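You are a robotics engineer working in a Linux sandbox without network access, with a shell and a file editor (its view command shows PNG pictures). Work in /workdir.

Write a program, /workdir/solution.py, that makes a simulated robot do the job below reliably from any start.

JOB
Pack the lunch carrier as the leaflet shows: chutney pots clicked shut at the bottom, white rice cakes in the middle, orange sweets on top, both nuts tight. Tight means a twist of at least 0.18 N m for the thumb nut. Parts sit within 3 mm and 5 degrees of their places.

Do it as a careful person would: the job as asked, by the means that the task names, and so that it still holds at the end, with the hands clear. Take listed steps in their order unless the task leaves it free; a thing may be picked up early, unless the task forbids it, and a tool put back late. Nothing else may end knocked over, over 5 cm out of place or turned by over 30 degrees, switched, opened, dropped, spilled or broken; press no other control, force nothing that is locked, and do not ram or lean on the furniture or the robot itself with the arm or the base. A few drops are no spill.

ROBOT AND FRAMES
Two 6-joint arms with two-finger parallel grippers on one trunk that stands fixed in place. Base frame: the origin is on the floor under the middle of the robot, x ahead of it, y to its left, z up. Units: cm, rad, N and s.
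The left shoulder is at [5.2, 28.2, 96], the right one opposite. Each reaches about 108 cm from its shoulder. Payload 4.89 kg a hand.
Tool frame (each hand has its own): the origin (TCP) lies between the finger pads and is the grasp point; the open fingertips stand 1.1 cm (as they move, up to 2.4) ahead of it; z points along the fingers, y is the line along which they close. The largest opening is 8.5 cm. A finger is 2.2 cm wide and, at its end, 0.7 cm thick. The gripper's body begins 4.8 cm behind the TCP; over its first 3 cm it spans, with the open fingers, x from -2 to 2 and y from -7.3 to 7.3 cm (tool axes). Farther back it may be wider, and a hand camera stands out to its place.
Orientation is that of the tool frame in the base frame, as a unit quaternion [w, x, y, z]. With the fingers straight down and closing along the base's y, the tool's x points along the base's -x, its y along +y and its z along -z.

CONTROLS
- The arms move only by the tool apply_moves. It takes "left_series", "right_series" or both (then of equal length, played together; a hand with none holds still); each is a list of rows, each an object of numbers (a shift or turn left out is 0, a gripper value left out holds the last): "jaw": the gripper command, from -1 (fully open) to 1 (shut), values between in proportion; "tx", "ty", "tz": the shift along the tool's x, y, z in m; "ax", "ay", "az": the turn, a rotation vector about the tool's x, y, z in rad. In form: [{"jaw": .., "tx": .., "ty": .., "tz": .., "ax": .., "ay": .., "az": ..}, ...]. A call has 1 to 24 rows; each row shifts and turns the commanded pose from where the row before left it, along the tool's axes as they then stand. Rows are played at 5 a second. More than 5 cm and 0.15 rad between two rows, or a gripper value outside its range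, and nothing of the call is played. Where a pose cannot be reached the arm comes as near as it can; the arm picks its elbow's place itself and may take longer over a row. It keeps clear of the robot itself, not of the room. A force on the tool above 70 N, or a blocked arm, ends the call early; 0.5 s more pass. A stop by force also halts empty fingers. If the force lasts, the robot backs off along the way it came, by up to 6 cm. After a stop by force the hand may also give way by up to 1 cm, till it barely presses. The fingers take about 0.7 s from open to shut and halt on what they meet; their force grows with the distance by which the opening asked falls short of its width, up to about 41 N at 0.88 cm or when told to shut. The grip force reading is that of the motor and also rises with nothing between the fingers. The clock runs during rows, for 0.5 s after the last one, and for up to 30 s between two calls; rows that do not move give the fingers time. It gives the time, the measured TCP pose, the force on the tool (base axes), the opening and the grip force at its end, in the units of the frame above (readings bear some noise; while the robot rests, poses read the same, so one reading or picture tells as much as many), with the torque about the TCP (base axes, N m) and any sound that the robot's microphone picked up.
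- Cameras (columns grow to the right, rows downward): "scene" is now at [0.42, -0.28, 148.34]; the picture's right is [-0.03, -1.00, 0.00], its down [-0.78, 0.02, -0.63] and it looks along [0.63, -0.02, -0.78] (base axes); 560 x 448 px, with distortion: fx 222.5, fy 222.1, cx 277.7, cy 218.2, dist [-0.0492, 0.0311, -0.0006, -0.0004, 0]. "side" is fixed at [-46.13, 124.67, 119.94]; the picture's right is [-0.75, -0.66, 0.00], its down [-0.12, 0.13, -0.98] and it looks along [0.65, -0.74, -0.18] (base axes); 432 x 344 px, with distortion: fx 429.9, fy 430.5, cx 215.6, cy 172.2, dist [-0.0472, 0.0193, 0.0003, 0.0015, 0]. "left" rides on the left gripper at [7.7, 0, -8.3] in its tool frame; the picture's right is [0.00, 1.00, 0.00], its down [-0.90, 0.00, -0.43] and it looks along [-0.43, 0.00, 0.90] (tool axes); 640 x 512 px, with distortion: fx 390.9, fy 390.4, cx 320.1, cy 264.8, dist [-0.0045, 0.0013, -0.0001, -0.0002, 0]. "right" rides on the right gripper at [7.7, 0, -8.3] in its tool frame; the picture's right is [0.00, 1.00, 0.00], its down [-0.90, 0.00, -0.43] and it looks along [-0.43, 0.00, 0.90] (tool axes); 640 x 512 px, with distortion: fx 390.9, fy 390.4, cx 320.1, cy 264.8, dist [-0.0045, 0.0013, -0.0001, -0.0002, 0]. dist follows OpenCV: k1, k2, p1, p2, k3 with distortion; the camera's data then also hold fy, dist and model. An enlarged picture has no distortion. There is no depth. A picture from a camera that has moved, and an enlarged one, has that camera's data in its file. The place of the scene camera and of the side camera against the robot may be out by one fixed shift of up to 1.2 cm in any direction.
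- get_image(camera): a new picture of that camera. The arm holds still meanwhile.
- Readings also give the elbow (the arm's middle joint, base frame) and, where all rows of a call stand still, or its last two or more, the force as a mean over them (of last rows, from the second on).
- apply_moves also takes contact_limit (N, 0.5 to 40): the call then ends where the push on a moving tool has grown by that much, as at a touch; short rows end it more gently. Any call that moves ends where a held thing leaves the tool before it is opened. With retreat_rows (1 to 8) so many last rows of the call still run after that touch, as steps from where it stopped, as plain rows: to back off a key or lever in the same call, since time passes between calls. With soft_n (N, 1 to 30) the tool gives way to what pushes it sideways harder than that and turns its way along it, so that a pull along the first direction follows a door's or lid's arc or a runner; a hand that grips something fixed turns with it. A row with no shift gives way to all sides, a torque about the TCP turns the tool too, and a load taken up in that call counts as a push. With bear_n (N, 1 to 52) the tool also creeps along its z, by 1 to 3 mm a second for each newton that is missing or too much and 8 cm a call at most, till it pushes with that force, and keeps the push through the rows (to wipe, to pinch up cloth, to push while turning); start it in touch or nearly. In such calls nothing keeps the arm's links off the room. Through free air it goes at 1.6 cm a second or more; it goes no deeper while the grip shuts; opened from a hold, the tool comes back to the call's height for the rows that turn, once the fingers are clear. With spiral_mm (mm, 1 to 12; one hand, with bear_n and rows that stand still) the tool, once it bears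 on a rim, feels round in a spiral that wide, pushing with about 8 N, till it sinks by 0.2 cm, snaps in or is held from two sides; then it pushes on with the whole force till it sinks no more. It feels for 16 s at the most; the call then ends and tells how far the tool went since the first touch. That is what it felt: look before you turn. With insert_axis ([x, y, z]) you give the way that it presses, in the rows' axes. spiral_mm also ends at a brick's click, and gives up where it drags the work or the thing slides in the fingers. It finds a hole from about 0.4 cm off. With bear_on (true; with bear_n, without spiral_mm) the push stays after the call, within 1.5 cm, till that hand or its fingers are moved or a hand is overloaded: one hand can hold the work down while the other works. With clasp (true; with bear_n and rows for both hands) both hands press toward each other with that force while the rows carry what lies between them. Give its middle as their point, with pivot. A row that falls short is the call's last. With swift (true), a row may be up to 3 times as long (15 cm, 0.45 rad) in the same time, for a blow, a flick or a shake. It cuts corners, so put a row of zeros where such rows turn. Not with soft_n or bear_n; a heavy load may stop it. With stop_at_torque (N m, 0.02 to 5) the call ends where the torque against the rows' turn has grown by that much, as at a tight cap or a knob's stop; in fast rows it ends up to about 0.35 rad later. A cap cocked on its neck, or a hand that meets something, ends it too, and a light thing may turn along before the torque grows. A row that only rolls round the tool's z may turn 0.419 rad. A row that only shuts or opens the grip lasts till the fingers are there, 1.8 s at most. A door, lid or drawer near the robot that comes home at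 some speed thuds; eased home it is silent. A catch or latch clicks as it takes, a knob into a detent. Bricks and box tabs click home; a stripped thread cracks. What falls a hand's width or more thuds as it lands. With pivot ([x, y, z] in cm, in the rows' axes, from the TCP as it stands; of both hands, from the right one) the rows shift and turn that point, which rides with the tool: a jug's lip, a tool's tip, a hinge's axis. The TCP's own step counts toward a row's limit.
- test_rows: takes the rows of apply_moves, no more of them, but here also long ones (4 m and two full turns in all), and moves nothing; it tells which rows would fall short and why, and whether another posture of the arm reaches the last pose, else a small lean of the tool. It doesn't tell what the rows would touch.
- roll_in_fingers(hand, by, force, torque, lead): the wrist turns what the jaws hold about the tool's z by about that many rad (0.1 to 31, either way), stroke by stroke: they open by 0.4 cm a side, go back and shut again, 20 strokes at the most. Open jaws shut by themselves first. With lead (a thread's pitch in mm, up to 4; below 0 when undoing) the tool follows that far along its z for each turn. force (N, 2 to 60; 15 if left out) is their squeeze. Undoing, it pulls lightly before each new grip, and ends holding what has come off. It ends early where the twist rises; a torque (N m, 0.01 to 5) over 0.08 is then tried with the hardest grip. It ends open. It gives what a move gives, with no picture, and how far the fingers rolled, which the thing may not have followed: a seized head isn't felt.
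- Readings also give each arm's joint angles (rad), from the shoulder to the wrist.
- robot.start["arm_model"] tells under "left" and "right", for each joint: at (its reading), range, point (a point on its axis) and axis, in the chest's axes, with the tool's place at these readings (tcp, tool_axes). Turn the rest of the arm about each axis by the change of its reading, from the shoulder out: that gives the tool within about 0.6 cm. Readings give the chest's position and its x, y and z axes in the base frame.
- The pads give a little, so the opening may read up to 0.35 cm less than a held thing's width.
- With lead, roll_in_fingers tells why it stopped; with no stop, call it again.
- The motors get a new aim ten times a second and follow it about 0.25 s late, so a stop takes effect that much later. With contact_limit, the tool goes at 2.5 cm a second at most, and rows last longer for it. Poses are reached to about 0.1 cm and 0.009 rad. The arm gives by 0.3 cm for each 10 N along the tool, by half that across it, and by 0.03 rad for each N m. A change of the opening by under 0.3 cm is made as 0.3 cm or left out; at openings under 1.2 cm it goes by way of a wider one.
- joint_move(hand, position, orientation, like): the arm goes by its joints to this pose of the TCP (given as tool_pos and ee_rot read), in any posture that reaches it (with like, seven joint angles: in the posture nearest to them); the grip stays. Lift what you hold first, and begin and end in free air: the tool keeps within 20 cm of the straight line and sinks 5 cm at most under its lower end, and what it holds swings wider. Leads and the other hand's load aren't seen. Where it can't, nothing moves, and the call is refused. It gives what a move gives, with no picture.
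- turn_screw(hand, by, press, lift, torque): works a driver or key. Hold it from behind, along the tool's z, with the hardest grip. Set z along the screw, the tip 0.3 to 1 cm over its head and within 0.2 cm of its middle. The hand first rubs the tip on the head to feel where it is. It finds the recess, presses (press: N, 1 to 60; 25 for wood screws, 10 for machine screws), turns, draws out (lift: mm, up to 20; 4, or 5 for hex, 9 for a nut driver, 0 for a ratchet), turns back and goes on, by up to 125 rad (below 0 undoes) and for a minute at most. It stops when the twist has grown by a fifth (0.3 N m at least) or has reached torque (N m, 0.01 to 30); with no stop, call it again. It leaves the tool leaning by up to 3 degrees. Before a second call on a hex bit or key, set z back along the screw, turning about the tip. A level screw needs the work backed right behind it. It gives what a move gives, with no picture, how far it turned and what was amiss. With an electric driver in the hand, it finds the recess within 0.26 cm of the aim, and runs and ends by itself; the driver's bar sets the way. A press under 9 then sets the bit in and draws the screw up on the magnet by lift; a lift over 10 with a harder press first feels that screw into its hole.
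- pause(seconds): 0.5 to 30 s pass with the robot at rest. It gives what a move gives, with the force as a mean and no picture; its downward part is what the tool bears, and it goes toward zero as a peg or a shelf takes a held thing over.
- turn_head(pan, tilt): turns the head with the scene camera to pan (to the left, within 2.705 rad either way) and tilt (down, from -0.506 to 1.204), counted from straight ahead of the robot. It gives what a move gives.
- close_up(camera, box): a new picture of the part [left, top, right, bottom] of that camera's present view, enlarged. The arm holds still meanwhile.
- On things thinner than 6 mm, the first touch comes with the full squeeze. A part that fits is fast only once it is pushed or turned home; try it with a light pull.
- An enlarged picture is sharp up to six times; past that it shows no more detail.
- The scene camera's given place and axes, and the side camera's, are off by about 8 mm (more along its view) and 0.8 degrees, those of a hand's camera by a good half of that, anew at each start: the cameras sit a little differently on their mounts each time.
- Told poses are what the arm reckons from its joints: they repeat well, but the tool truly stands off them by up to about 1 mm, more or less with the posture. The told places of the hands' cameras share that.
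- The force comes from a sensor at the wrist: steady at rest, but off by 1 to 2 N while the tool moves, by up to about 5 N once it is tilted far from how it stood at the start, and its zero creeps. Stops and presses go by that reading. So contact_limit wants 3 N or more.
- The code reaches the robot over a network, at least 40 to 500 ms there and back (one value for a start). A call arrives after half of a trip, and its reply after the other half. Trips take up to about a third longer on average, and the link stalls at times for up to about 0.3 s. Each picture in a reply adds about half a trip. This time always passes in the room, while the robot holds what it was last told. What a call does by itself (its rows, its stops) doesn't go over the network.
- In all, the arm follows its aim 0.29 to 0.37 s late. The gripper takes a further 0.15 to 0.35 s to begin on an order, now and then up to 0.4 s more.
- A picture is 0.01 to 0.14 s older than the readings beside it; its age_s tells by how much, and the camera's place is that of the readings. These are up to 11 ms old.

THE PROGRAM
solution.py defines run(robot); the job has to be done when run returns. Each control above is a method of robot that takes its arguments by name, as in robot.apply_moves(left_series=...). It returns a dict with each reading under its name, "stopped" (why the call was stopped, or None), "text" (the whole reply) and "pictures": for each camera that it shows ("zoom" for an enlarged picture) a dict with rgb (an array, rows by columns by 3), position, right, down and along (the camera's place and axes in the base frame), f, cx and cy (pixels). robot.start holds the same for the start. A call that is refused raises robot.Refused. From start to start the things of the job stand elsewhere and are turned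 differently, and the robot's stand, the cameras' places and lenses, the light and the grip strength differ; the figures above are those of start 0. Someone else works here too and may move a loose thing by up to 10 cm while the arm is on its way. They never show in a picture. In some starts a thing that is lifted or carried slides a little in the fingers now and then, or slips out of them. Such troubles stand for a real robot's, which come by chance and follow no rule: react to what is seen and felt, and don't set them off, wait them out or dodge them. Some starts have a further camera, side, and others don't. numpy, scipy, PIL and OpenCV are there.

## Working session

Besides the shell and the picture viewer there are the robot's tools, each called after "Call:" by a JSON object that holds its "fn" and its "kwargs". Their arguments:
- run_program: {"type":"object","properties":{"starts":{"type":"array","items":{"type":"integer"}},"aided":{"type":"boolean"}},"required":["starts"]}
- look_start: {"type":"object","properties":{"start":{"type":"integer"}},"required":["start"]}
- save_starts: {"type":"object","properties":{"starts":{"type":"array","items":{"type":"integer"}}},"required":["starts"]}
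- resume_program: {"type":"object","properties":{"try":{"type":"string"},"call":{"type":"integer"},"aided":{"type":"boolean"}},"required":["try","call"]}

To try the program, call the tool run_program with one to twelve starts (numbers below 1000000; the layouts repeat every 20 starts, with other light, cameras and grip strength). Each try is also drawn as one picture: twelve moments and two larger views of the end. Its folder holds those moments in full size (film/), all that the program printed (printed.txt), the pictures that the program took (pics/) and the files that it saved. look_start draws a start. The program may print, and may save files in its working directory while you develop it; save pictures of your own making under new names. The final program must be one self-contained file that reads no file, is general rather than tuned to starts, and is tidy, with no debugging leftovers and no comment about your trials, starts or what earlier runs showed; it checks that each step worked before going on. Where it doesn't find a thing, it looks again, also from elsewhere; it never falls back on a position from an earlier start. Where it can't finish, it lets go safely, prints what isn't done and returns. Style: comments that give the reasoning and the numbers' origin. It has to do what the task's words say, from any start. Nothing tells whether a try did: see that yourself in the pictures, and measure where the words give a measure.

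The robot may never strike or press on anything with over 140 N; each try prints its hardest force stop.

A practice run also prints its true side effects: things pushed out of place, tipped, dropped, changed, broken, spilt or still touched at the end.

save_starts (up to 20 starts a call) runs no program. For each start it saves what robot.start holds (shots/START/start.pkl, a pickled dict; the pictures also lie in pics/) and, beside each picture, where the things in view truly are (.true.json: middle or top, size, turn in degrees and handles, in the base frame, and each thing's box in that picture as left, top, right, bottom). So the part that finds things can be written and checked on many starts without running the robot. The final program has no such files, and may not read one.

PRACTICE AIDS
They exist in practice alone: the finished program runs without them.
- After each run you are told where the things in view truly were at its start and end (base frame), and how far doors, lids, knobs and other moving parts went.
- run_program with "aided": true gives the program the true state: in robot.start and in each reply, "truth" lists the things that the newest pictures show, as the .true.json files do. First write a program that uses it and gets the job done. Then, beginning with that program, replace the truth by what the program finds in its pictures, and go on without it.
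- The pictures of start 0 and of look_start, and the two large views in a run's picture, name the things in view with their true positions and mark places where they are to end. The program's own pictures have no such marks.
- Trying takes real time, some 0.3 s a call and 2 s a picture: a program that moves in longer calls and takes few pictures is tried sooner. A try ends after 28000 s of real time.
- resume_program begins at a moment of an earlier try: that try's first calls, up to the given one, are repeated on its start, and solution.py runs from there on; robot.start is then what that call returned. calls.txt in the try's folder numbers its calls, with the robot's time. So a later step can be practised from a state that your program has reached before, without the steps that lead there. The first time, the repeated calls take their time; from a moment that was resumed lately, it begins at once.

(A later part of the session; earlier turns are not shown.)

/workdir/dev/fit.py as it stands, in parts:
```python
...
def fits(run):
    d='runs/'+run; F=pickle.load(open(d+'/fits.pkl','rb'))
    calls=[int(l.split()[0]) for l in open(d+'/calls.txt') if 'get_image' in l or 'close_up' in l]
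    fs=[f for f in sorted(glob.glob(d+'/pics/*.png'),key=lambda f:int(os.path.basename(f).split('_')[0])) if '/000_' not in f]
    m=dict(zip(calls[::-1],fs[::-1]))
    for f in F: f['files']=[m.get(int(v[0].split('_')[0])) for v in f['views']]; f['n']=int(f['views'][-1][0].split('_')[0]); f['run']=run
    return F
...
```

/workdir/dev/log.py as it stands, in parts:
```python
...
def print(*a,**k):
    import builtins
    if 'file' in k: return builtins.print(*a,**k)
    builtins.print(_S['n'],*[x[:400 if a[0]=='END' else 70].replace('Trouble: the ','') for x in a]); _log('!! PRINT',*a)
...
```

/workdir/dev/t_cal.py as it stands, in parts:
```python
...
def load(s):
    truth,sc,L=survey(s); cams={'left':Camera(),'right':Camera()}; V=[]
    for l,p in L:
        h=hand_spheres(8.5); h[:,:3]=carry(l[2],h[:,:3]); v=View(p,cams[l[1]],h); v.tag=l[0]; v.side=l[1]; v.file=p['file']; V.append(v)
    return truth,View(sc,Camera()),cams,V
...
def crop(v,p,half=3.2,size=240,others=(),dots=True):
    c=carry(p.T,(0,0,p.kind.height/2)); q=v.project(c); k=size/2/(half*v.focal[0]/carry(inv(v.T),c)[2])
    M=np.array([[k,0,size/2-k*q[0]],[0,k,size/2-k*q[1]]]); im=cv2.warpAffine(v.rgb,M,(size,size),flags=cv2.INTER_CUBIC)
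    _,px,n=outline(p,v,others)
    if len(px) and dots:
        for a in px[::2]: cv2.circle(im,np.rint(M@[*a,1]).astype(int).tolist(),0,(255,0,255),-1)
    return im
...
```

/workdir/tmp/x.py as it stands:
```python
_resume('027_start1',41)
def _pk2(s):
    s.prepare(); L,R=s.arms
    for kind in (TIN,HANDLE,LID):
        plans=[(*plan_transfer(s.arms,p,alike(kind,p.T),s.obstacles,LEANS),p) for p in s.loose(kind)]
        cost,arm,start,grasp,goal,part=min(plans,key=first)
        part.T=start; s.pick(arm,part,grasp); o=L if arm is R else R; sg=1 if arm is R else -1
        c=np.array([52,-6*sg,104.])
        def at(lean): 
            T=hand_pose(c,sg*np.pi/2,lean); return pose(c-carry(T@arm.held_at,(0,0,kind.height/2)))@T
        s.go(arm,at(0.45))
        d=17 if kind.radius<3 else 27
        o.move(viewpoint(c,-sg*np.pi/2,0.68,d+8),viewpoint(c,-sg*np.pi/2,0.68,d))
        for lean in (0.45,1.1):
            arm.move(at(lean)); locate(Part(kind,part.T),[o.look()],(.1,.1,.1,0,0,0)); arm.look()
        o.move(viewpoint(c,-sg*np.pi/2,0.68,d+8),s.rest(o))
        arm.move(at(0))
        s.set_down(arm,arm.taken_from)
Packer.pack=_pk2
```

View /workdir/runs/043_start31/film.png

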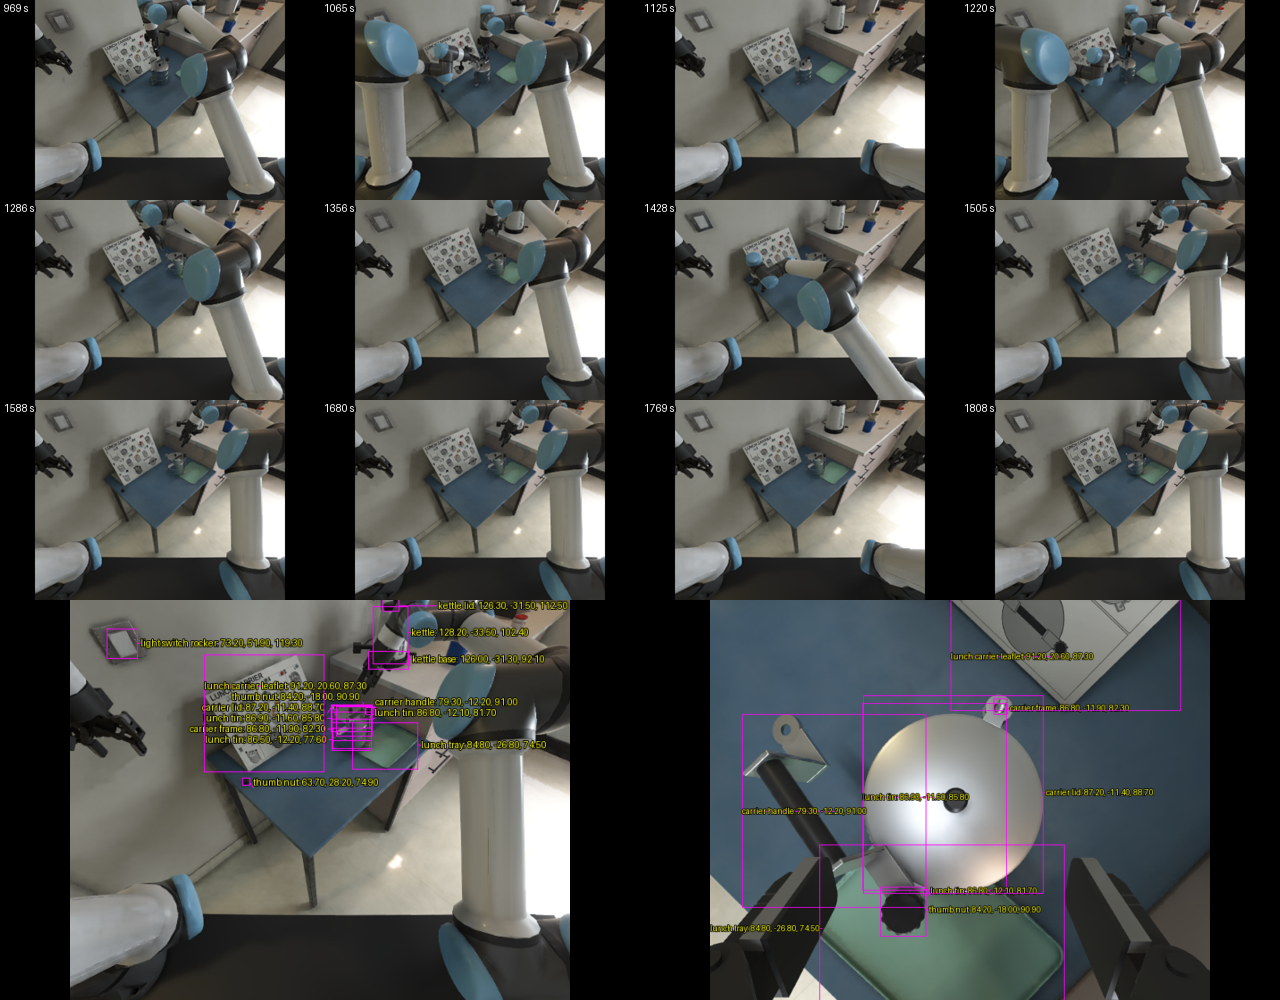

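```bash
cd /workdir && grep -E "roll_|TEXT|plan hold|plan thumb.*(left|right)" runs/042_start31/log.txt runs/041_start26/log.txt | cut -c1-240; cat /tmp/x.py; ls runs/043_start31/film runs/043_start31/pics | head -40
```

```text
runs/042_start31/log.txt: 549    0.0   plan thumb nut [81.21 -5.04] cost 0.83 right lean -0 yaw -49 -> -49 [81.21 -5.04 88.61] 0.0s
runs/042_start31/log.txt: 549    0.0   plan hold left cost 0.08 z [ 0.54 -0.61 -0.57] x [-0.38  0.43 -0.82]
runs/042_start31/log.txt: 567 1066.6      roll_ r {'by': 30, 'torque': 0.23, 'lead': 1.0} [81.24, -5.15, 91.88] F [2.7, -2.4, 0.1] Mz 0.01 w 3.88 g 0.2 17.279  other [-1.2, 2.3, 18.4]
runs/042_start31/log.txt: 568 1130.6      roll_ r {'by': 20.12011184307752, 'torque': 0.23, 'lead': 1.0} [81.29, -5.11, 91.73] F [1.9, -0.8, 0.1] Mz -0.02 w 3.84 g 0.1 15.708  other [-0.7, 1.6, 18.5]
runs/042_start31/log.txt: 569 1158.9      roll_ r {'by': 4.41211184307752, 'torque': 0.23, 'lead': 1.0} [81.21, -5.05, 91.6] F [0.7, -0.6, 0.4] Mz 0.0 w 3.84 g 0.1 4.416  other [-0.3, 1.4, 18.4]
runs/042_start31/log.txt: 575 1174.3   plan thumb nut [63.7  28.07] cost 0.78 left lean -0 yaw 0 -> -49 [71.64  5.99 88.61] 0.0s
runs/042_start31/log.txt: 603 1215.7   plan thumb nut [71.52  6.02] cost 0.80 left lean -0 yaw -49 -> -49 [71.52  6.02 88.61] 0.0s
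runs/042_start31/log.txt: 603 1215.7   plan hold right cost 0.14 z [-0.36  0.73 -0.57] x [-0.25  0.51  0.82]
runs/042_start31/log.txt: 603 1215.7   plan thumb nut [71.52  6.02] cost 0.89 right lean -0 yaw -49 -> -49 [71.52  6.02 88.61] 0.0s
runs/042_start31/log.txt: 603 1215.7   plan hold left cost inf z [-0.11  0.56 -0.82] x [ 0.16 -0.8  -0.57]
runs/042_start31/log.txt: 620 1310.9      roll_ l {'by': 30, 'torque': 0.23, 'lead': 1.0} [71.55, 6.1, 91.92] F [0.3, 0.9, -0.1] Mz -0.01 w 3.8 g 0.0 17.802  other [0.9, -0.9, 19.2]
runs/042_start31/log.txt: 621 1372.7      roll_ l {'by': 19.59711184307752, 'torque': 0.23, 'lead': 1.0} [71.48, 6.1, 91.79] F [0.2, 0.9, -0.6] Mz 0.0 w 3.8 g 0.1 15.708  other [1.0, -0.6, 19.4]
runs/042_start31/log.txt: 622 1408.0      roll_ l {'by': 3.8891118430775204, 'torque': 0.23, 'lead': 1.0} [71.54, 6.1, 91.87] F [0.9, 1.2, -0.4] Mz -0.01 w 3.8 g 0.1 3.194 the twist at the wrist rose to the torque asked fo other [2.1, -1.0,
runs/042_start31/log.txt: 628 1421.1   plan thumb nut [71.43  6.08] cost 1.38 left lean -0 yaw -49 -> -49 [71.43  6.08 88.02] 0.0s
runs/042_start31/log.txt: 628 1421.1   plan hold right cost 0.22 z [-0.35  0.74 -0.57] x [-0.25  0.52  0.82]
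runs/042_start31/log.txt: 628 1421.1   plan thumb nut [71.43  6.08] cost 1.47 right lean -0 yaw -49 -> -49 [71.43  6.08 88.02] 0.0s
runs/042_start31/log.txt: 628 1421.1   plan hold left cost inf z [-0.1   0.56 -0.82] x [ 0.15 -0.81 -0.57]
runs/042_start31/log.txt: 644 1462.2      roll_ l {'by': 18, 'torque': 0.23, 'lead': 1.0} [71.49, 6.1, 91.31] F [0.3, 0.8, -0.3] Mz -0.01 w 3.96 g 0.1 0.681 the twist at the wrist rose to the torque asked fo other [0.5, -1.4, 19.7]
runs/042_start31/log.txt: 645 1474.3      roll_ l {'by': 1.5, 'torque': 0.33, 'lead': 1.0} [71.48, 6.09, 91.39] F [0.5, 0.8, 0.2] Mz -0.01 w 3.84 g 0.1  the twist at the wrist rose to the torque asked fo other [0.4, -1.1, 19.2]
runs/042_start31/log.txt: 648 1483.0   plan thumb nut [81.15 -5.  ] cost 1.62 right lean -0 yaw -50 -> -50 [81.15 -5.   88.01] 0.0s
runs/042_start31/log.txt: 648 1483.0   plan hold left cost 0.17 z [ 0.53 -0.62 -0.57] x [-0.37  0.44 -0.82]
runs/042_start31/log.txt: 665 1529.0      roll_ r {'by': 18, 'torque': 0.23, 'lead': 1.0} [81.22, -4.94, 91.39] F [0.4, -0.5, -0.1] Mz 0.0 w 3.84 g 0.0 0.506 the twist at the wrist rose to the torque asked fo other [-3.5, 5.5, 17.4]
runs/042_start31/log.txt: 666 1541.2      roll_ r {'by': 1.5, 'torque': 0.33, 'lead': 1.0} [81.16, -4.91, 91.36] F [1.1, -0.5, 0.7] Mz 0.01 w 3.88 g 0.1  the twist at the wrist rose to the torque asked fo other [-3.2, 4.8, 17.1]
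runs/041_start26/log.txt: 545    0.0   plan thumb nut [59.01  1.65] cost 1.55 left lean -0 yaw -51 -> -51 [59.01  1.65 88.03] 0.0s
runs/041_start26/log.txt: 545    0.0   plan hold right cost 0.17 z [-0.52  0.63 -0.57] x [-0.36  0.44  0.82]
runs/041_start26/log.txt: 545    0.0   plan thumb nut [59.01  1.65] cost 1.65 right lean -0 yaw -51 -> -51 [59.01  1.65 88.03] 0.0s
runs/041_start26/log.txt: 545    0.0   plan hold left cost inf z [-0.09  0.57 -0.82] x [ 0.13 -0.81 -0.57]
runs/041_start26/log.txt: 561 1551.8      roll_ l {'by': 18, 'torque': 0.23, 'lead': 1.0} [58.95, 1.7, 91.46] F [-0.4, 1.2, 0.5] Mz -0.01 w 3.92 g 0.0 1.431 the twist at the wrist rose to the torque asked fo other [0.9, -1.5, 12.8]
runs/041_start26/log.txt: 562 1564.8      roll_ l {'by': 1.5, 'torque': 0.33, 'lead': 1.0} [58.96, 1.69, 91.5] F [0.5, 0.6, 0.1] Mz -0.01 w 3.84 g 0.2  the twist at the wrist rose to the torque asked fo other [0.9, -1.5, 12.7]
runs/041_start26/log.txt: 565 1574.7   plan thumb nut [68.49 -9.66] cost 1.37 left lean -0 yaw -51 -> -51 [68.49 -9.66 88.03] 0.0s
runs/041_start26/log.txt: 565 1574.7   plan hold right cost 0.27 z [ 0.77 -0.29 -0.57] x [-0.54  0.2  -0.82]
runs/041_start26/log.txt: 565 1574.7   plan thumb nut [68.49 -9.66] cost 1.45 right lean -0 yaw -51 -> -51 [68.49 -9.66 88.03] 0.0s
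runs/041_start26/log.txt: 565 1574.7   plan hold left cost 0.16 z [ 0.52 -0.63 -0.57] x [-0.36  0.44 -0.82]
runs/041_start26/log.txt: 581 1632.8      roll_ r {'by': 18, 'torque': 0.23, 'lead': 1.0} [68.49, -9.78, 91.37] F [3.7, -3.0, -1.4] Mz -0.01 w 3.87 g 0.1 1.082 the twist at the wrist rose to the torque asked fo other [-0.3, 1.7, 12.2]
runs/041_start26/log.txt: 582 1645.8      roll_ r {'by': 1.5, 'torque': 0.33, 'lead': 1.0} [68.45, -9.75, 91.42] F [2.9, -1.7, 0.0] Mz -0.02 w 3.81 g 0.0  the twist at the wrist rose to the torque asked fo other [0.0, 1.2, 11.9]
_resume('040_start26:545','040_start31:549')
_tr=Arm.take_reply
def _take(s,r):
    if 'fingers rolled' in r: _log('TEXT',[l for l in r['text'].split('\n') if not l.startswith(('left_','right_','chest','head','time'))])
    return _tr(s,r)
Arm.take_reply=_take
def _probe(s,step):
    nut=s.placed[step]; arm=s.arms[step==14]; helper=s.other(arm)
    cost,_,nut.T,grasp,_=plan_transfer([arm],nut,alike(NUT,nut.T),s.obstacles,[0])
    hold=plan_hold(helper,s.placed[13],arm,nut.T@grasp,s.obstacles)[1]
    s.hold_down(helper,hold); s.reach(arm,nut,GRIPS[NUT],grasp)
    def yaw():
        T=[t for t in s.robot.get_image(camera=arm.side)['truth'] if t['name']=='thumb nut']
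        return min(T,key=lambda t:np.linalg.norm(t['centre']-nut.middle))['yaw']
    o=['open %.2f y%d'%(arm.read('moment')[2],yaw())]; arm.jaws(0); o.append('shut %.2f y%d'%(arm.read('moment')[2],yaw()))
    for d in [0.015]*8+[-0.015]*8+[-0.04]*10:
        arm.move(arm.aim@pose(turn=(0,0,d))); o.append('%s%.2f y%d'%('+' if d>0 else '-',arm.read('moment')[2],yaw()))
    _log('PROBE',step,' | '.join(o)); arm.jaws(4); arm.move(raised(arm.aim,5)); s.park(arm); helper.pressing=False; helper.move(raised(hold,.5),step=.2)
def _p2(s):
    _pa(s)
    for step in (15,14): _probe(s,step)
Packer.pack=_p2
runs/043_start31/film:
00_969s.png
01_1065s.png
02_1125s.png
03_1220s.png
04_1286s.png
05_1356s.png
06_1428s.png
07_1505s.png
08_1588s.png
09_1680s.png
10_1769s.png
11_1808s.png

runs/043_start31/pics:
601_right.json
601_right.png
614_right.json
614_right.png
628_left.json
628_left.png
630_left.json
630_left.png
632_left.json
632_left.png
634_left.json
634_left.png
638_right.json
638_right.png
640_right.json
640_right.png
642_right.json
642_right.png
644_right.json
644_right.png
646_right.json
646_right.png
660_right.json
660_right.png
672_left.json
```

```bash
cd /workdir && python3 -c "
from PIL import Image
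a=Image.open('runs/043_start31/film/01_1065s.png'); b=Image.open('runs/043_start31/film/03_1220s.png'); print(a.size)
w,h=a.size
box=(int(w*.28),0,int(w*.68),int(h*.52))
o=Image.new('RGB',(1400,730))
o.paste(a.crop(box).resize((700,730),Image.LANCZOS),(0,0)); o.paste(b.crop(box).resize((700,730),Image.LANCZOS),(700,0)); o.save('tmp/m.png')"; sed -n 600,625p runs/043_start31/calls.txt; grep -E "^ *61[0-6] " runs/043_start31/log.txt | cut -c1-220; cat dev/log.py | head -120
```

```text
(640, 400)
600 1135.7 s apply_moves
601 1137.2 s apply_moves
602 1138.5 s apply_moves
603 1139.8 s apply_moves
604 1141.3 s apply_moves
605 1145.2 s apply_moves
606 1145.3 s get_image
607 1146.5 s apply_moves
608 1147.6 s apply_moves
609 1148.7 s apply_moves
610 1151.6 s apply_moves
611 1220.5 s roll_in_fingers
612 1222.2 s apply_moves
613 1226.1 s apply_moves
614 1228.8 s apply_moves
615 1233.7 s apply_moves
616 1235.3 s apply_moves
617 1235.4 s get_image
618 1236.5 s apply_moves
619 1238.2 s apply_moves
620 1243.7 s apply_moves
621 1245.2 s apply_moves
622 1245.3 s get_image
623 1247.7 s apply_moves
624 1247.7 s get_image
625 1250.3 s apply_moves
 610 1151.6      apply r {'contact_limit': 5} [83.41, -6.12, 91.78] F [0.5, -0.3, 1.0] Mz -0.02 w 4.0 g 0.0  
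 611 1220.5      roll_ r {'by': 30, 'torque': 0.23, 'lead': 1.0} [83.06, -6.37, 92.71] F [0.7, -1.2, 0.8] Mz 0.1 w 0.32 g 28.1 4.328 the grip shut on nothing other [0.1, 1.0, -1.0]
 611 1220.5 TEXT ['fingers rolled: 4.328', 'strokes: 4', 'stopped: the grip shut on nothing']
 616 1235.3      apply l  [78.32, 1.51, 100.15] F [0.4, 0.5, -0.2] Mz -0.02 w 8.52 g 0.0  


# ======== development logging (not part of the final program)
import pickle as _pk, time as _time, traceback as _tb
np.set_printoptions(precision=2, suppress=True, linewidth=200)
_N={'frame':'carrier frame','tin':'lunch tin','handle':'carrier handle','sweet':'sweet ball'}
_S=dict(truth=None,n=0,t=0,fits=[],f=None)
def _log(*a):
    print('%4d %6.1f'%(_S['n'],_S['t']),*a,file=_S['f'],flush=True)
class _Spy:
    def __init__(s,r): s._r=r; s.start=r.start; s.Refused=r.Refused
    def __getattr__(s,name):
        def call(**k):
            r=getattr(s._r,name)(**k); _S['n']+=1; _S['t']=r.get('time',_S['t'])
            if r.get('pictures'):
                _S['truth']=r.get('truth')
                for c,p in r['pictures'].items(): p['n']='%03d_%s'%(_S['n'],c); p['truth']=r.get('truth')
            h='left' if 'left_series' in k or k.get('hand')=='left' else 'right'
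            rows=k.get(h+'_series',[{}])
            if h+'_tool_pos' in r and (r['stopped'] or r.get('heard') or 'jaw' in rows[0] or 'contact_limit' in k or name!='apply_moves' or 'bear_n' in k or 'stop_at_torque' in k):
                _log('    ',name[:5],h[0],{a:b for a,b in k.items() if 'series' not in a and a!='hand'} or '',r[h+'_tool_pos'],'F',r[h+'_ft_force'],'Mz',r[h+'_moment'][2],'w',r[h+'_grip_width'],'g',r[h+'_gripper_force'],r.get('heard') or r.get('fingers rolled') or '',(r['stopped'] or '').split(': ')[-1][:50],*(['other',r[('left' if h=='right' else 'right')+'_ft_force']] if name[:4]=='roll' else []))
            return r
        return call
_vi=View.__init__
def _vinit(s,picture,*a,**k):
    _vi(s,picture,*a,**k); s.n=picture.get('n'); s.truth=picture.get('truth')
View.__init__=_vinit
def _err(part,truth):
    T=[t for t in truth or [] if t['name']==_N.get(part.kind.name,part.kind.name)]
    if not T: return ''
    c=carry(part.T,(0,0,part.kind.height/2)); t=min(T,key=lambda t:np.linalg.norm(t['centre']-c))
    return 'err %s tilt %s'%(c-t['centre'],t['tilt'])+(' yaw %.1f'%np.degrees(wrap(heading(part.T)-np.radians(t['yaw']),np.pi)) if part.kind.period else '')
def _record(part,T0,q,freedom,by,views,others):
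    _S['fits'].append(dict(kind=part.kind.name,look=([n for n in('standing','held','fallen') if getattr(part.kind,n) is part.look]+['standing'])[0],T0=T0,T=part.T,q=q,freedom=freedom,by=by,views=[(v.n,v.camera.mount,v.camera.table_tint,v.fingers,v.truth,v.rgb.shape[1]/640) for v in views],others=[(o.kind.name,o.T) for o in others if o is not part]))
_loc=locate
def locate(part,views,freedom,others=(),**k):
    T0=part.T; q=_loc(part,views,freedom,others,**k); d=inv(T0)@part.T
    by=[f.name for f in _tb.extract_stack()[:-1] if f.name not in('see','g','<genexpr>')][-1]
    _record(part,T0,q,freedom,by,views,others)
    if len(views)<4: _log('  fit',by,part.kind.name,'q %.2f'%q+(' c %.2f'%colour_share(part,views[0]) if part.kind in(POT,CAP,SWEET) else ''),'moved',d[:3,3],np.degrees(turn_of(d)).round(1),_err(part,views[-1].truth))
    return q
_pt=plan_transfer
def plan_transfer(arms,part,*a,**k):
    t=_time.time(); r=_pt(arms,part,*a,**k)
    _log('  plan',part.kind.name,part.T[:2,3],'cost %.2f'%r[0],*([r[1].side,'lean %.0f'%np.degrees(np.arcsin(-r[3][2,0])),'yaw %.0f -> %.0f'%tuple(np.degrees(heading(T@r[3]@FINGERS_DOWN)) for T in(r[2],r[4])),r[4][:3,3]] if r[1] else []),'%.1fs'%(_time.time()-t))
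    return r
def _wrap(cls,name,after=None,quiet=False):
    f=getattr(cls,name)
    def g(s,*a,**k):
        if not quiet: _log(name.upper(),*[x if isinstance(x,int) else getattr(x,'name',None) or x.kind.name for x in a if isinstance(x,(Kind,Part,int))])
        try: r=f(s,*a,**k)
        except Trouble as e: _log('!! TROUBLE in',name,e); raise
        if after: after(s,r,*a)
        return r
    setattr(cls,name,g)
def _dump(s):
    return dict(table=(s.table.T,s.table.kind.blocks),parts=[(p.kind.name,p.T) for p in s.parts],placed={k:s.parts.index(p) for k,p in s.placed.items()},fastened=set(s.fastened),tight=list(s.to_tighten),parked=[a.parked for a in s.arms],last=s.last_seen,cams=[(a.camera.mount,a.camera.table_tint,a.aim) for a in s.arms],busy=s.busy and s.arms.index(s.busy))
def _restore(s,d):
    s.set_table(Part(Kind('table',d['table'][1]),d['table'][0])); K={k.name:k for k in KINDS}
    s.parts=[Part(K[k],T,K[k].fallen if tilt(T)>.02 else None) for k,T in d['parts']]; s.placed={k:s.parts[i] for k,i in d['placed'].items()}; s.busy=None if d['busy'] is None else s.arms[d['busy']]
    s.fastened,s.last_seen=d['fastened'],d['last']
    if d.get('parked'): s.to_tighten=d['tight']
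    for i,a in enumerate(s.arms): a.parked=d['parked'][i] if 'parked' in d else a is not s.busy
    for a,(m,t,aim) in zip(s.arms,d['cams']): a.camera.mount,a.camera.table_tint,a.aim=m,t,aim
    if d['at']=='survey':
        try: s.survey(*d['args'])
        except Trouble as e: print(e)
_CK={}
def _check(name):
    f=getattr(Packer,name)
    def g(s,*a,**k):
        _CK[_S['n']]=dict(_dump(s),at=name,args=a); _pk.dump(_CK,open('ck.pkl','wb')); return f(s,*a,**k)
    setattr(Packer,name,g)
_check('advance'); _check('survey')
def _resume(*specs):
    def prepare(s,*a):
        C=[(int(x.split(':')[1]),_pk.load(open('/workdir/runs/%s/ck.pkl'%x.split(':')[0],'rb'))) for x in specs]
        n,c=min(C,key=lambda nc:sum(np.abs(a.pose-cam[2]).sum() for a,cam in zip(s.arms,nc[1][nc[0]]['cams'])))
        _S['n']=n; _restore(s,c[n])
    Packer.prepare=prepare
for _n in('put','set_aside','survey','rescue','prepare','press_shut','turn_nut','empty_hand'):
    _wrap(Packer,_n)
_d=lambda p:'%s%s%s'%(p.kind.name,p.T[:3,3].round(1),'t%d'%np.degrees(tilt(p.T)) if tilt(p.T)>.01 else '')
_wrap(Bench,'calibrate',lambda s,r,a,*_:_log('  mount',a.camera.mount[:3,3],'z',r[1]))
_wrap(Bench,'take_stock',lambda s,r,*a:_log('  found',len(s.parts),*[_d(p) for p in s.parts if p not in list(s.placed.values())[1:]]))
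_wrap(Bench,'examine',lambda s,r,*a:_log('  examined',r,_d(s.parts[-1]) if r else ''))
_wrap(Packer,'inspect',lambda s,r,*a:_log('  placed',*sorted(s.placed)),quiet=True)
_sf=Search.find
def _find(s,near,spread):
    t=_time.time(); r=_sf(s,near,spread); p=r[1]; q=agreement(p,s.views,s.known); truth=[t for v in s.views for t in v.truth or []]
    _record(p,pose(near),q,spread,'search',s.views,s.known)
    _log('  search',_d(p),'near',near,'views',len(s.views),'score %.2f q %.2f'%(r[0],q),_err(p,truth),'%.0fs'%(_time.time()-t)); return r
Search.find=_find
_pr=plan_rescue
def plan_rescue(arms,part,*a):
    t=_time.time(); r=_pr(arms,part,*a)
    _log('  rescue plan',_d(part),'cost %.2f'%r[0],*([r[1].side,'width',r[2].width,'hand %.0f -> %.0f'%tuple(np.degrees(tilt(T@r[3]@FINGERS_DOWN)) for T in(part.T,r[4])),'goal',r[4][:3,3],'t%d'%np.degrees(tilt(r[4]))] if r[1] else []),'%.1fs'%(_time.time()-t))
    return r
_ph=plan_hold
def plan_hold(helper,*a):
    r=_ph(helper,*a); _log('  plan hold',helper.side,'cost %.2f'%r[0],'z',r[1][:3,2],'x',r[1][:3,0]); return r
def print(*a,**k):
    import builtins
    if 'file' in k: return builtins.print(*a,**k)
    builtins.print(_S['n'],*[x[:400 if a[0]=='END' else 70].replace('Trouble: the ','') for x in a]); _log('!! PRINT',*a)
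def _report(truth):
    by=lambda n:[t for t in truth if t['name']==n]
    P=lambda t:level(t['centre'],np.radians(t['yaw']))
    if not by('carrier frame'): return 'no frame'
    F=P(by('carrier frame')[0])@level((0,0,-7.5)); out=[]
    for t in truth:
        k=[k for k in GRIPS if _N.get(k.name,k.name)==t['name']]
        if not k: continue
        k=k[0]; c=carry(inv(F),t['centre'])-(0,0,k.height/2); seats=[np.zeros(3)]
        for kk,b,o in STEPS.values(): seats.append(seats[b]+o)
        d=min((c-s+(0,0,{NUT:.6,CAP:.1}.get(k,0)) for s,st in zip(seats[1:],STEPS.values()) if st[0] is k),key=np.linalg.norm)
        out.append('%s %.2f%s'%(k.name.split()[-1],np.linalg.norm(d),'/t%d'%t['tilt'] if t['tilt'] else ''))
    return ' '.join(out)
_pa=Packer.pack
def _pack(s):
```

View /workdir/tmp/m.png

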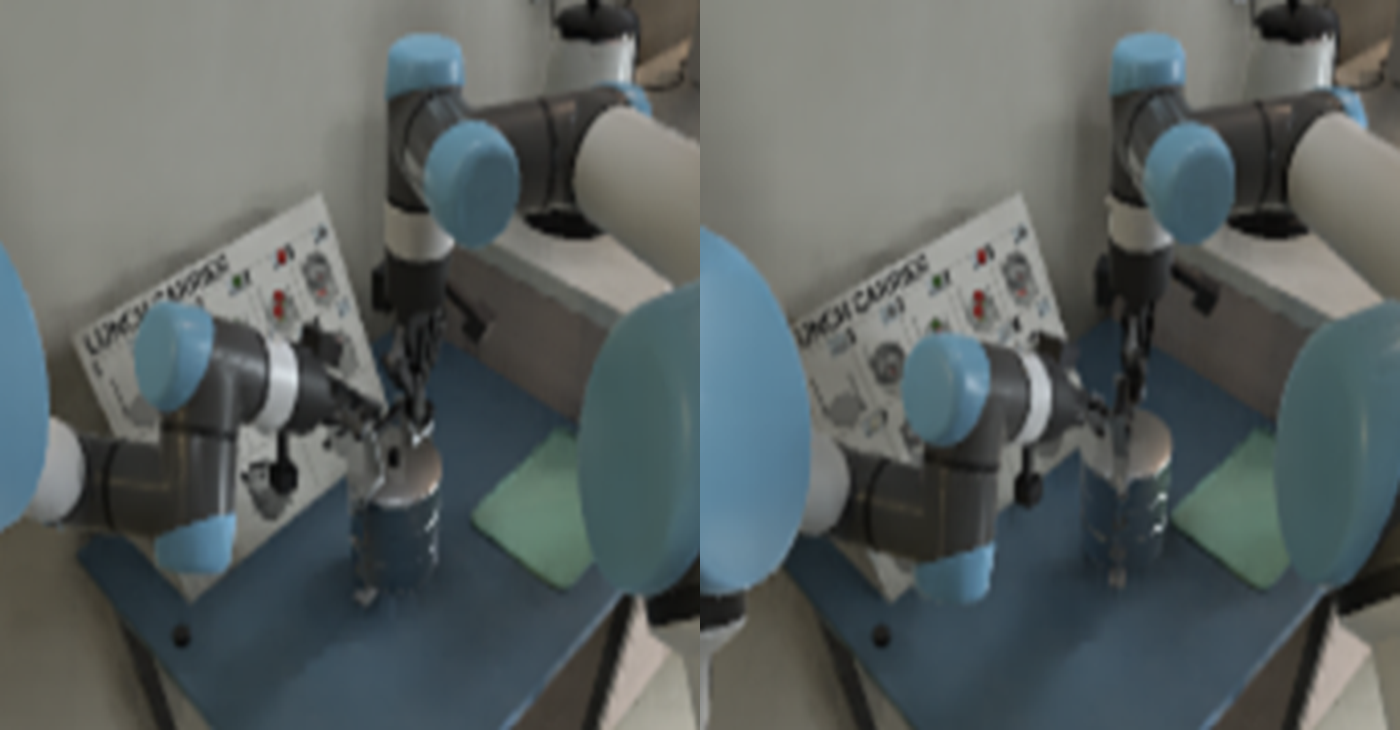

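```bash
cd /workdir && cat > /tmp/q.py <<'E'
import pickle,sys
for run in sys.argv[1:]:
    F=pickle.load(open('runs/%s/fits.pkl'%run,'rb')); seen=set(); print(run)
    for f in F:
        for v in f['views']:
            if v[0] in seen or not v[4] or int(v[0][:3])>640: continue
            seen.add(v[0])
            o=['%s %s y%s t%s'%(t['name'].split()[-1],t['centre'],t['yaw'],t['tilt']) for t in v[4] if t['name'] in('carrier frame','carrier handle','carrier lid') or t['name']=='thumb nut' and t['centre'][2]>80]
            if o: print(' ',v[0],' | '.join(o))
E
python3 /tmp/q.py 043_start31 042_start31 | cut -c1-230 | head -24; cat src/b_parts.py | sed -n 1,200p | grep -n -A14 -E "^HANDLE|^NUT|def hand_spheres|def fingertip"; grep -n -A22 -E "def hand_spheres|def fingertip" src/c_vision.py src/a_head.py | head -60; ls runs/043_start31/pics | head -20 | tr '\n' ' '
```

```text
043_start31
  562_right frame [76.4, 0.5, 81.5] y-49.0 t0 | lid [76.5, 0.5, 88.0] y-49.0 t0 | handle [76.5, 0.4, 90.2] y-49.0 t0 | nut [81.3, -5.1, 89.5] y16.0 t0
  575_left frame [77.5, -1.9, 81.5] y-35.0 t0 | lid [77.5, -2.0, 88.0] y-35.0 t0 | handle [77.4, -2.0, 90.2] y-35.0 t0 | nut [83.5, -6.2, 89.4] y126.0 t0
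  577_left frame [77.5, -1.9, 81.5] y-35.0 t0 | lid [77.5, -2.0, 88.0] y-35.0 t0 | handle [77.4, -2.0, 90.2] y-35.0 t0 | nut [83.5, -6.2, 89.4] y126.0 t0
  579_left frame [77.5, -1.9, 81.5] y-35.0 t0 | lid [77.5, -2.0, 88.0] y-35.0 t0 | handle [77.4, -2.0, 90.2] y-35.0 t0 | nut [83.5, -6.2, 89.4] y126.0 t0
  581_left frame [77.5, -1.9, 81.5] y-35.0 t0 | lid [77.5, -2.0, 88.0] y-35.0 t0 | handle [77.4, -2.0, 90.2] y-35.0 t0 | nut [83.5, -6.2, 89.4] y126.0 t0
  585_right frame [77.5, -1.9, 81.5] y-35.0 t0 | lid [77.5, -2.0, 88.0] y-35.0 t0 | handle [77.4, -2.0, 90.2] y-35.0 t0 | nut [83.5, -6.2, 89.4] y126.0 t0
  587_right frame [77.5, -1.9, 81.5] y-35.0 t0 | lid [77.5, -2.0, 88.0] y-35.0 t0 | handle [77.4, -2.0, 90.2] y-35.0 t0 | nut [83.5, -6.2, 89.4] y126.0 t0
  589_right frame [77.5, -1.9, 81.5] y-35.0 t0 | lid [77.5, -2.0, 88.0] y-35.0 t0 | handle [77.4, -2.0, 90.2] y-35.0 t0 | nut [83.5, -6.2, 89.4] y126.0 t0
  591_right frame [77.5, -1.9, 81.5] y-35.0 t0 | lid [77.5, -2.0, 88.0] y-35.0 t0 | handle [77.4, -2.0, 90.2] y-35.0 t0 | nut [83.5, -6.2, 89.4] y126.0 t0
  593_right frame [77.5, -1.9, 81.5] y-35.0 t0 | lid [77.5, -2.0, 88.0] y-35.0 t0 | handle [77.4, -2.0, 90.2] y-35.0 t0 | nut [83.5, -6.2, 89.4] y126.0 t0
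  606_right frame [77.5, -2.0, 81.5] y-35.0 t0 | lid [77.5, -2.0, 88.0] y-35.0 t0 | handle [77.5, -2.0, 90.2] y-35.0 t0 | nut [83.5, -6.2, 89.4] y126.0 t0
  617_left frame [46.9, -45.0, 95.7] y-119.0 t33 | lid [49.0, -41.4, 102.4] y-119.0 t20 | handle [46.0, -40.1, 107.5] y-90.0 t10 | nut [46.1, -46.7, 106.4] y-174.0 t33
  622_left frame [47.0, -45.0, 95.7] y-120.0 t33 | lid [49.1, -41.5, 102.4] y-120.0 t20 | handle [46.0, -40.1, 107.5] y-90.0 t10 | nut [46.1, -46.7, 106.4] y-174.0 t33
  624_left frame [47.0, -45.0, 95.7] y-120.0 t33 | lid [49.1, -41.5, 102.4] y-120.0 t20 | handle [46.0, -40.1, 107.5] y-90.0 t10 | nut [46.1, -46.7, 106.4] y-174.0 t33
  626_left frame [47.1, -45.0, 95.7] y-120.0 t33 | lid [49.2, -41.5, 102.4] y-120.0 t20 | handle [46.0, -40.0, 107.5] y-90.0 t10 | nut [46.1, -46.7, 106.3] y-175.0 t32
  628_left frame [47.0, -45.0, 95.7] y-120.0 t32 | lid [49.2, -41.6, 102.4] y-120.0 t20 | handle [46.0, -40.1, 107.5] y-90.0 t10 | nut [46.1, -46.7, 106.3] y-175.0 t32
  632_right frame [86.8, -11.9, 82.3] y-115.0 t6 | lid [87.2, -11.4, 88.7] y-115.0 t6 | handle [79.3, -12.2, 91.0] y-53.0 t11 | nut [84.2, -18.0, 90.9] y-148.0 t6
  634_right frame [86.8, -11.9, 82.3] y-115.0 t6 | lid [87.2, -11.4, 88.7] y-115.0 t6 | handle [79.3, -12.2, 91.0] y-53.0 t11 | nut [84.2, -18.0, 90.9] y-148.0 t6
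  636_right frame [86.8, -11.9, 82.3] y-115.0 t6 | lid [87.2, -11.4, 88.7] y-115.0 t6 | handle [79.3, -12.2, 91.0] y-53.0 t11 | nut [84.2, -18.0, 90.9] y-148.0 t6
  638_right frame [86.8, -11.9, 82.3] y-115.0 t6 | lid [87.2, -11.4, 88.7] y-115.0 t6 | handle [79.3, -12.2, 91.0] y-53.0 t11 | nut [84.2, -18.0, 90.9] y-148.0 t6
  640_right frame [86.8, -11.9, 82.3] y-115.0 t6 | lid [87.2, -11.4, 88.7] y-115.0 t6 | handle [79.3, -12.2, 91.0] y-53.0 t11 | nut [84.2, -18.0, 90.9] y-148.0 t6
042_start31
  562_right frame [76.4, 0.5, 81.5] y-49.0 t0 | lid [76.5, 0.5, 88.0] y-49.0 t0 | handle [76.5, 0.4, 90.2] y-49.0 t0 | nut [81.3, -5.1, 89.5] y16.0 t0
105:HANDLE = Kind(
106-    "handle", [block(0.4, 1.05, half=(1.5, 0), at=(x, 0)) for x in (5.9, -5.9)] + [block(5.1, half=(3.5, 0.5), bottom=3.8)]
107-    + [block(5.3, half=(0.2, 1.0), at=(x, 0)) for x in (3.55, -3.55)], 1, "grey", 0.4, period=np.pi,
108-    patch=[block(0.4, 1.0, half=(1.4, 0), at=(x, 0)) for x in (6, -6)],
109-    lines=BRACKETS, under=BRACKETS, bodies=[turned((0.65, -3.4), (0.65, 3.4), x=4.45)[:, ::-1]])
110-POT = Kind("chutney pot", [block(2.7, 2.0)], 2, "chutney", 2.5, lines=[ring(2.0, 2.7, count=24), ring(1.85, 2.7, count=72)],
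111-           under=[ring(1.75, 0)], walls=[turned((1.75, 0), (2.0, 0.27), (2.0, 2.7))])
112-CAP = Kind("pot lid", [block(1.2, 2.3)], 2, "red", 0.7, lines=[ring(2.3, 1.1)],
113-           under=[ring(2.28, 0.02), ring(2.07, 0.02)], bodies=[turned((2.28, 0.02), (2.3, 1.1), (2.2, 1.2))])
114-# From above, an empty well has the outline of a cake; the crease round the cake's top tells them apart.
115-LENS = turned((1.4, 0), (2.2, 0.37), (2.4, 1.43), (2.03, 2.02), (1.4, 2.27), (0.1, 2.4))
116-CAKE = Kind("rice cake", [block(2.4, 2.38)], 2, "white", 1.5, lines=[ring(2.0, 2.02, count=110)], bodies=[LENS])
117-CAKE.held = Look(bodies=[LENS * (1, 0.94, 1)])      # the fingers squeeze it a little
118-BALL = [(1.74 * np.cos(a), 1.56 + 1.74 * np.sin(a)) for a in np.linspace(-0.08, 1.4, 12)]      # it sits in a paper cup
119-SWEET = Kind("sweet", [block(3.3, 2.08)], 2, "orange", 1.7, bodies=[turned(*BALL), turned((1.68, 0), (2.05, 1.3), *BALL)])
120:NUT = Kind("thumb nut", [block(1.9, 1.3)], 2, "black", 1.3, lines=[ring(1.1, 1.9, count=96)], under=[ring(0.8, 0, count=70)],
121-           bodies=[turned((0.8, 0), (1.25, 0.55), (1.25, 1.65), (1.1, 1.9))])
122-TRAY = Kind(
123-    "tray", [block(FLOOR, 1.5, half=(11, 7.5)), block(1.2, 1.5, half=(11, 7.5), wall=1.0)], 1, "not blue", 1.0, period=np.pi,
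124-    lines=both_ends(stroke((10.5, 9, 1), (-10.5, 9, 1), count=24), stroke((12.5, -7, 1), (12.5, 7, 1), count=24)))
125-# The leaflet is a board that leans back on a stand; its bulk is modelled as a flight of steps.
126-LEAFLET = Kind(
127-    "leaflet", [block(3 * k + 2, half=(21, 9.5 - 0.83 * k), at=(0, 9.5 + 0.83 * k)) for k in range(10)],
128-    1, "grey", 0.5, period=2 * np.pi, patch=[block(0, half=(21, 5), at=(0, 5))],
129-    lines=[stroke((-21, 15.1, 27), (-21, 0, 0.55), (21, 0, 0.55), (21, 15.1, 27), count=32)])
130-KINDS = [LEAFLET, TRAY, TIN, FRAME, LID, HANDLE, CAP, SWEET, CAKE, POT, NUT]
131-
132-
133-class Part:
134-    def __init__(self, kind, T, look=None):
--
162:def fingertip(width):
163-    """How far the tips stand ahead of the TCP: the fingers swing on links of 5.7 cm."""
164-    return np.sqrt(5.715 ** 2 - (width / 2 - 0.49) ** 2) - 3.25
165-
166-
167:def hand_spheres(width):
168-    """The gripper at this opening in its tool frame: pads, their holders, links, body, camera."""
169-    y, z = width / 2, fingertip(width)
170-    knuckle = (0, np.interp(width, (0, 5.4), (5.6, 6.3)), -6.6 - 0.28 * width)
171-    finger = np.vstack(
172-        [beads((x, y + 0.35, z - 0.3), (x, y + 0.35, z - 3.5), 0.37) for x in (-0.8, 0, 0.8)]
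173-        + [beads((x, y + 0.9, z - 1.05), (x, y + 0.9, z - 4), 0.42) for x in (-0.4, 0.4)]
174-        + [beads((x, y + 0.7, z - 4.45), (x, 1.3, -8), 0.7) for x in (-1.15, 0, 1.15)]
175-        + [beads((-0.75, y + 2.5, z - 5.05), (0.75, y + 2.5, z - 5.05), 0.7),
176-           beads((0, y + 2.4, z - 5.3), knuckle, 0.9), beads((0, 0.5, -7), (0, 2.5, -8.5), 2.1)])
177-    return np.vstack([finger, finger * (1, -1, 1, 1), beads((0, 0, -12.5), (0, 0, -25), 4.3),
178-                      beads((-4, 0, -9.5), (-4, 0, -11), 2.0), [(8, 0, -10.05, 2.2)]])
601_right.json 601_right.png 614_right.json 614_right.png 628_left.json 628_left.png 630_left.json 630_left.png 632_left.json 632_left.png 634_left.json 634_left.png 638_right.json 638_right.png 640_right.json 640_right.png 642_right.json 642_right.png 644_right.json 644_right.png 
```

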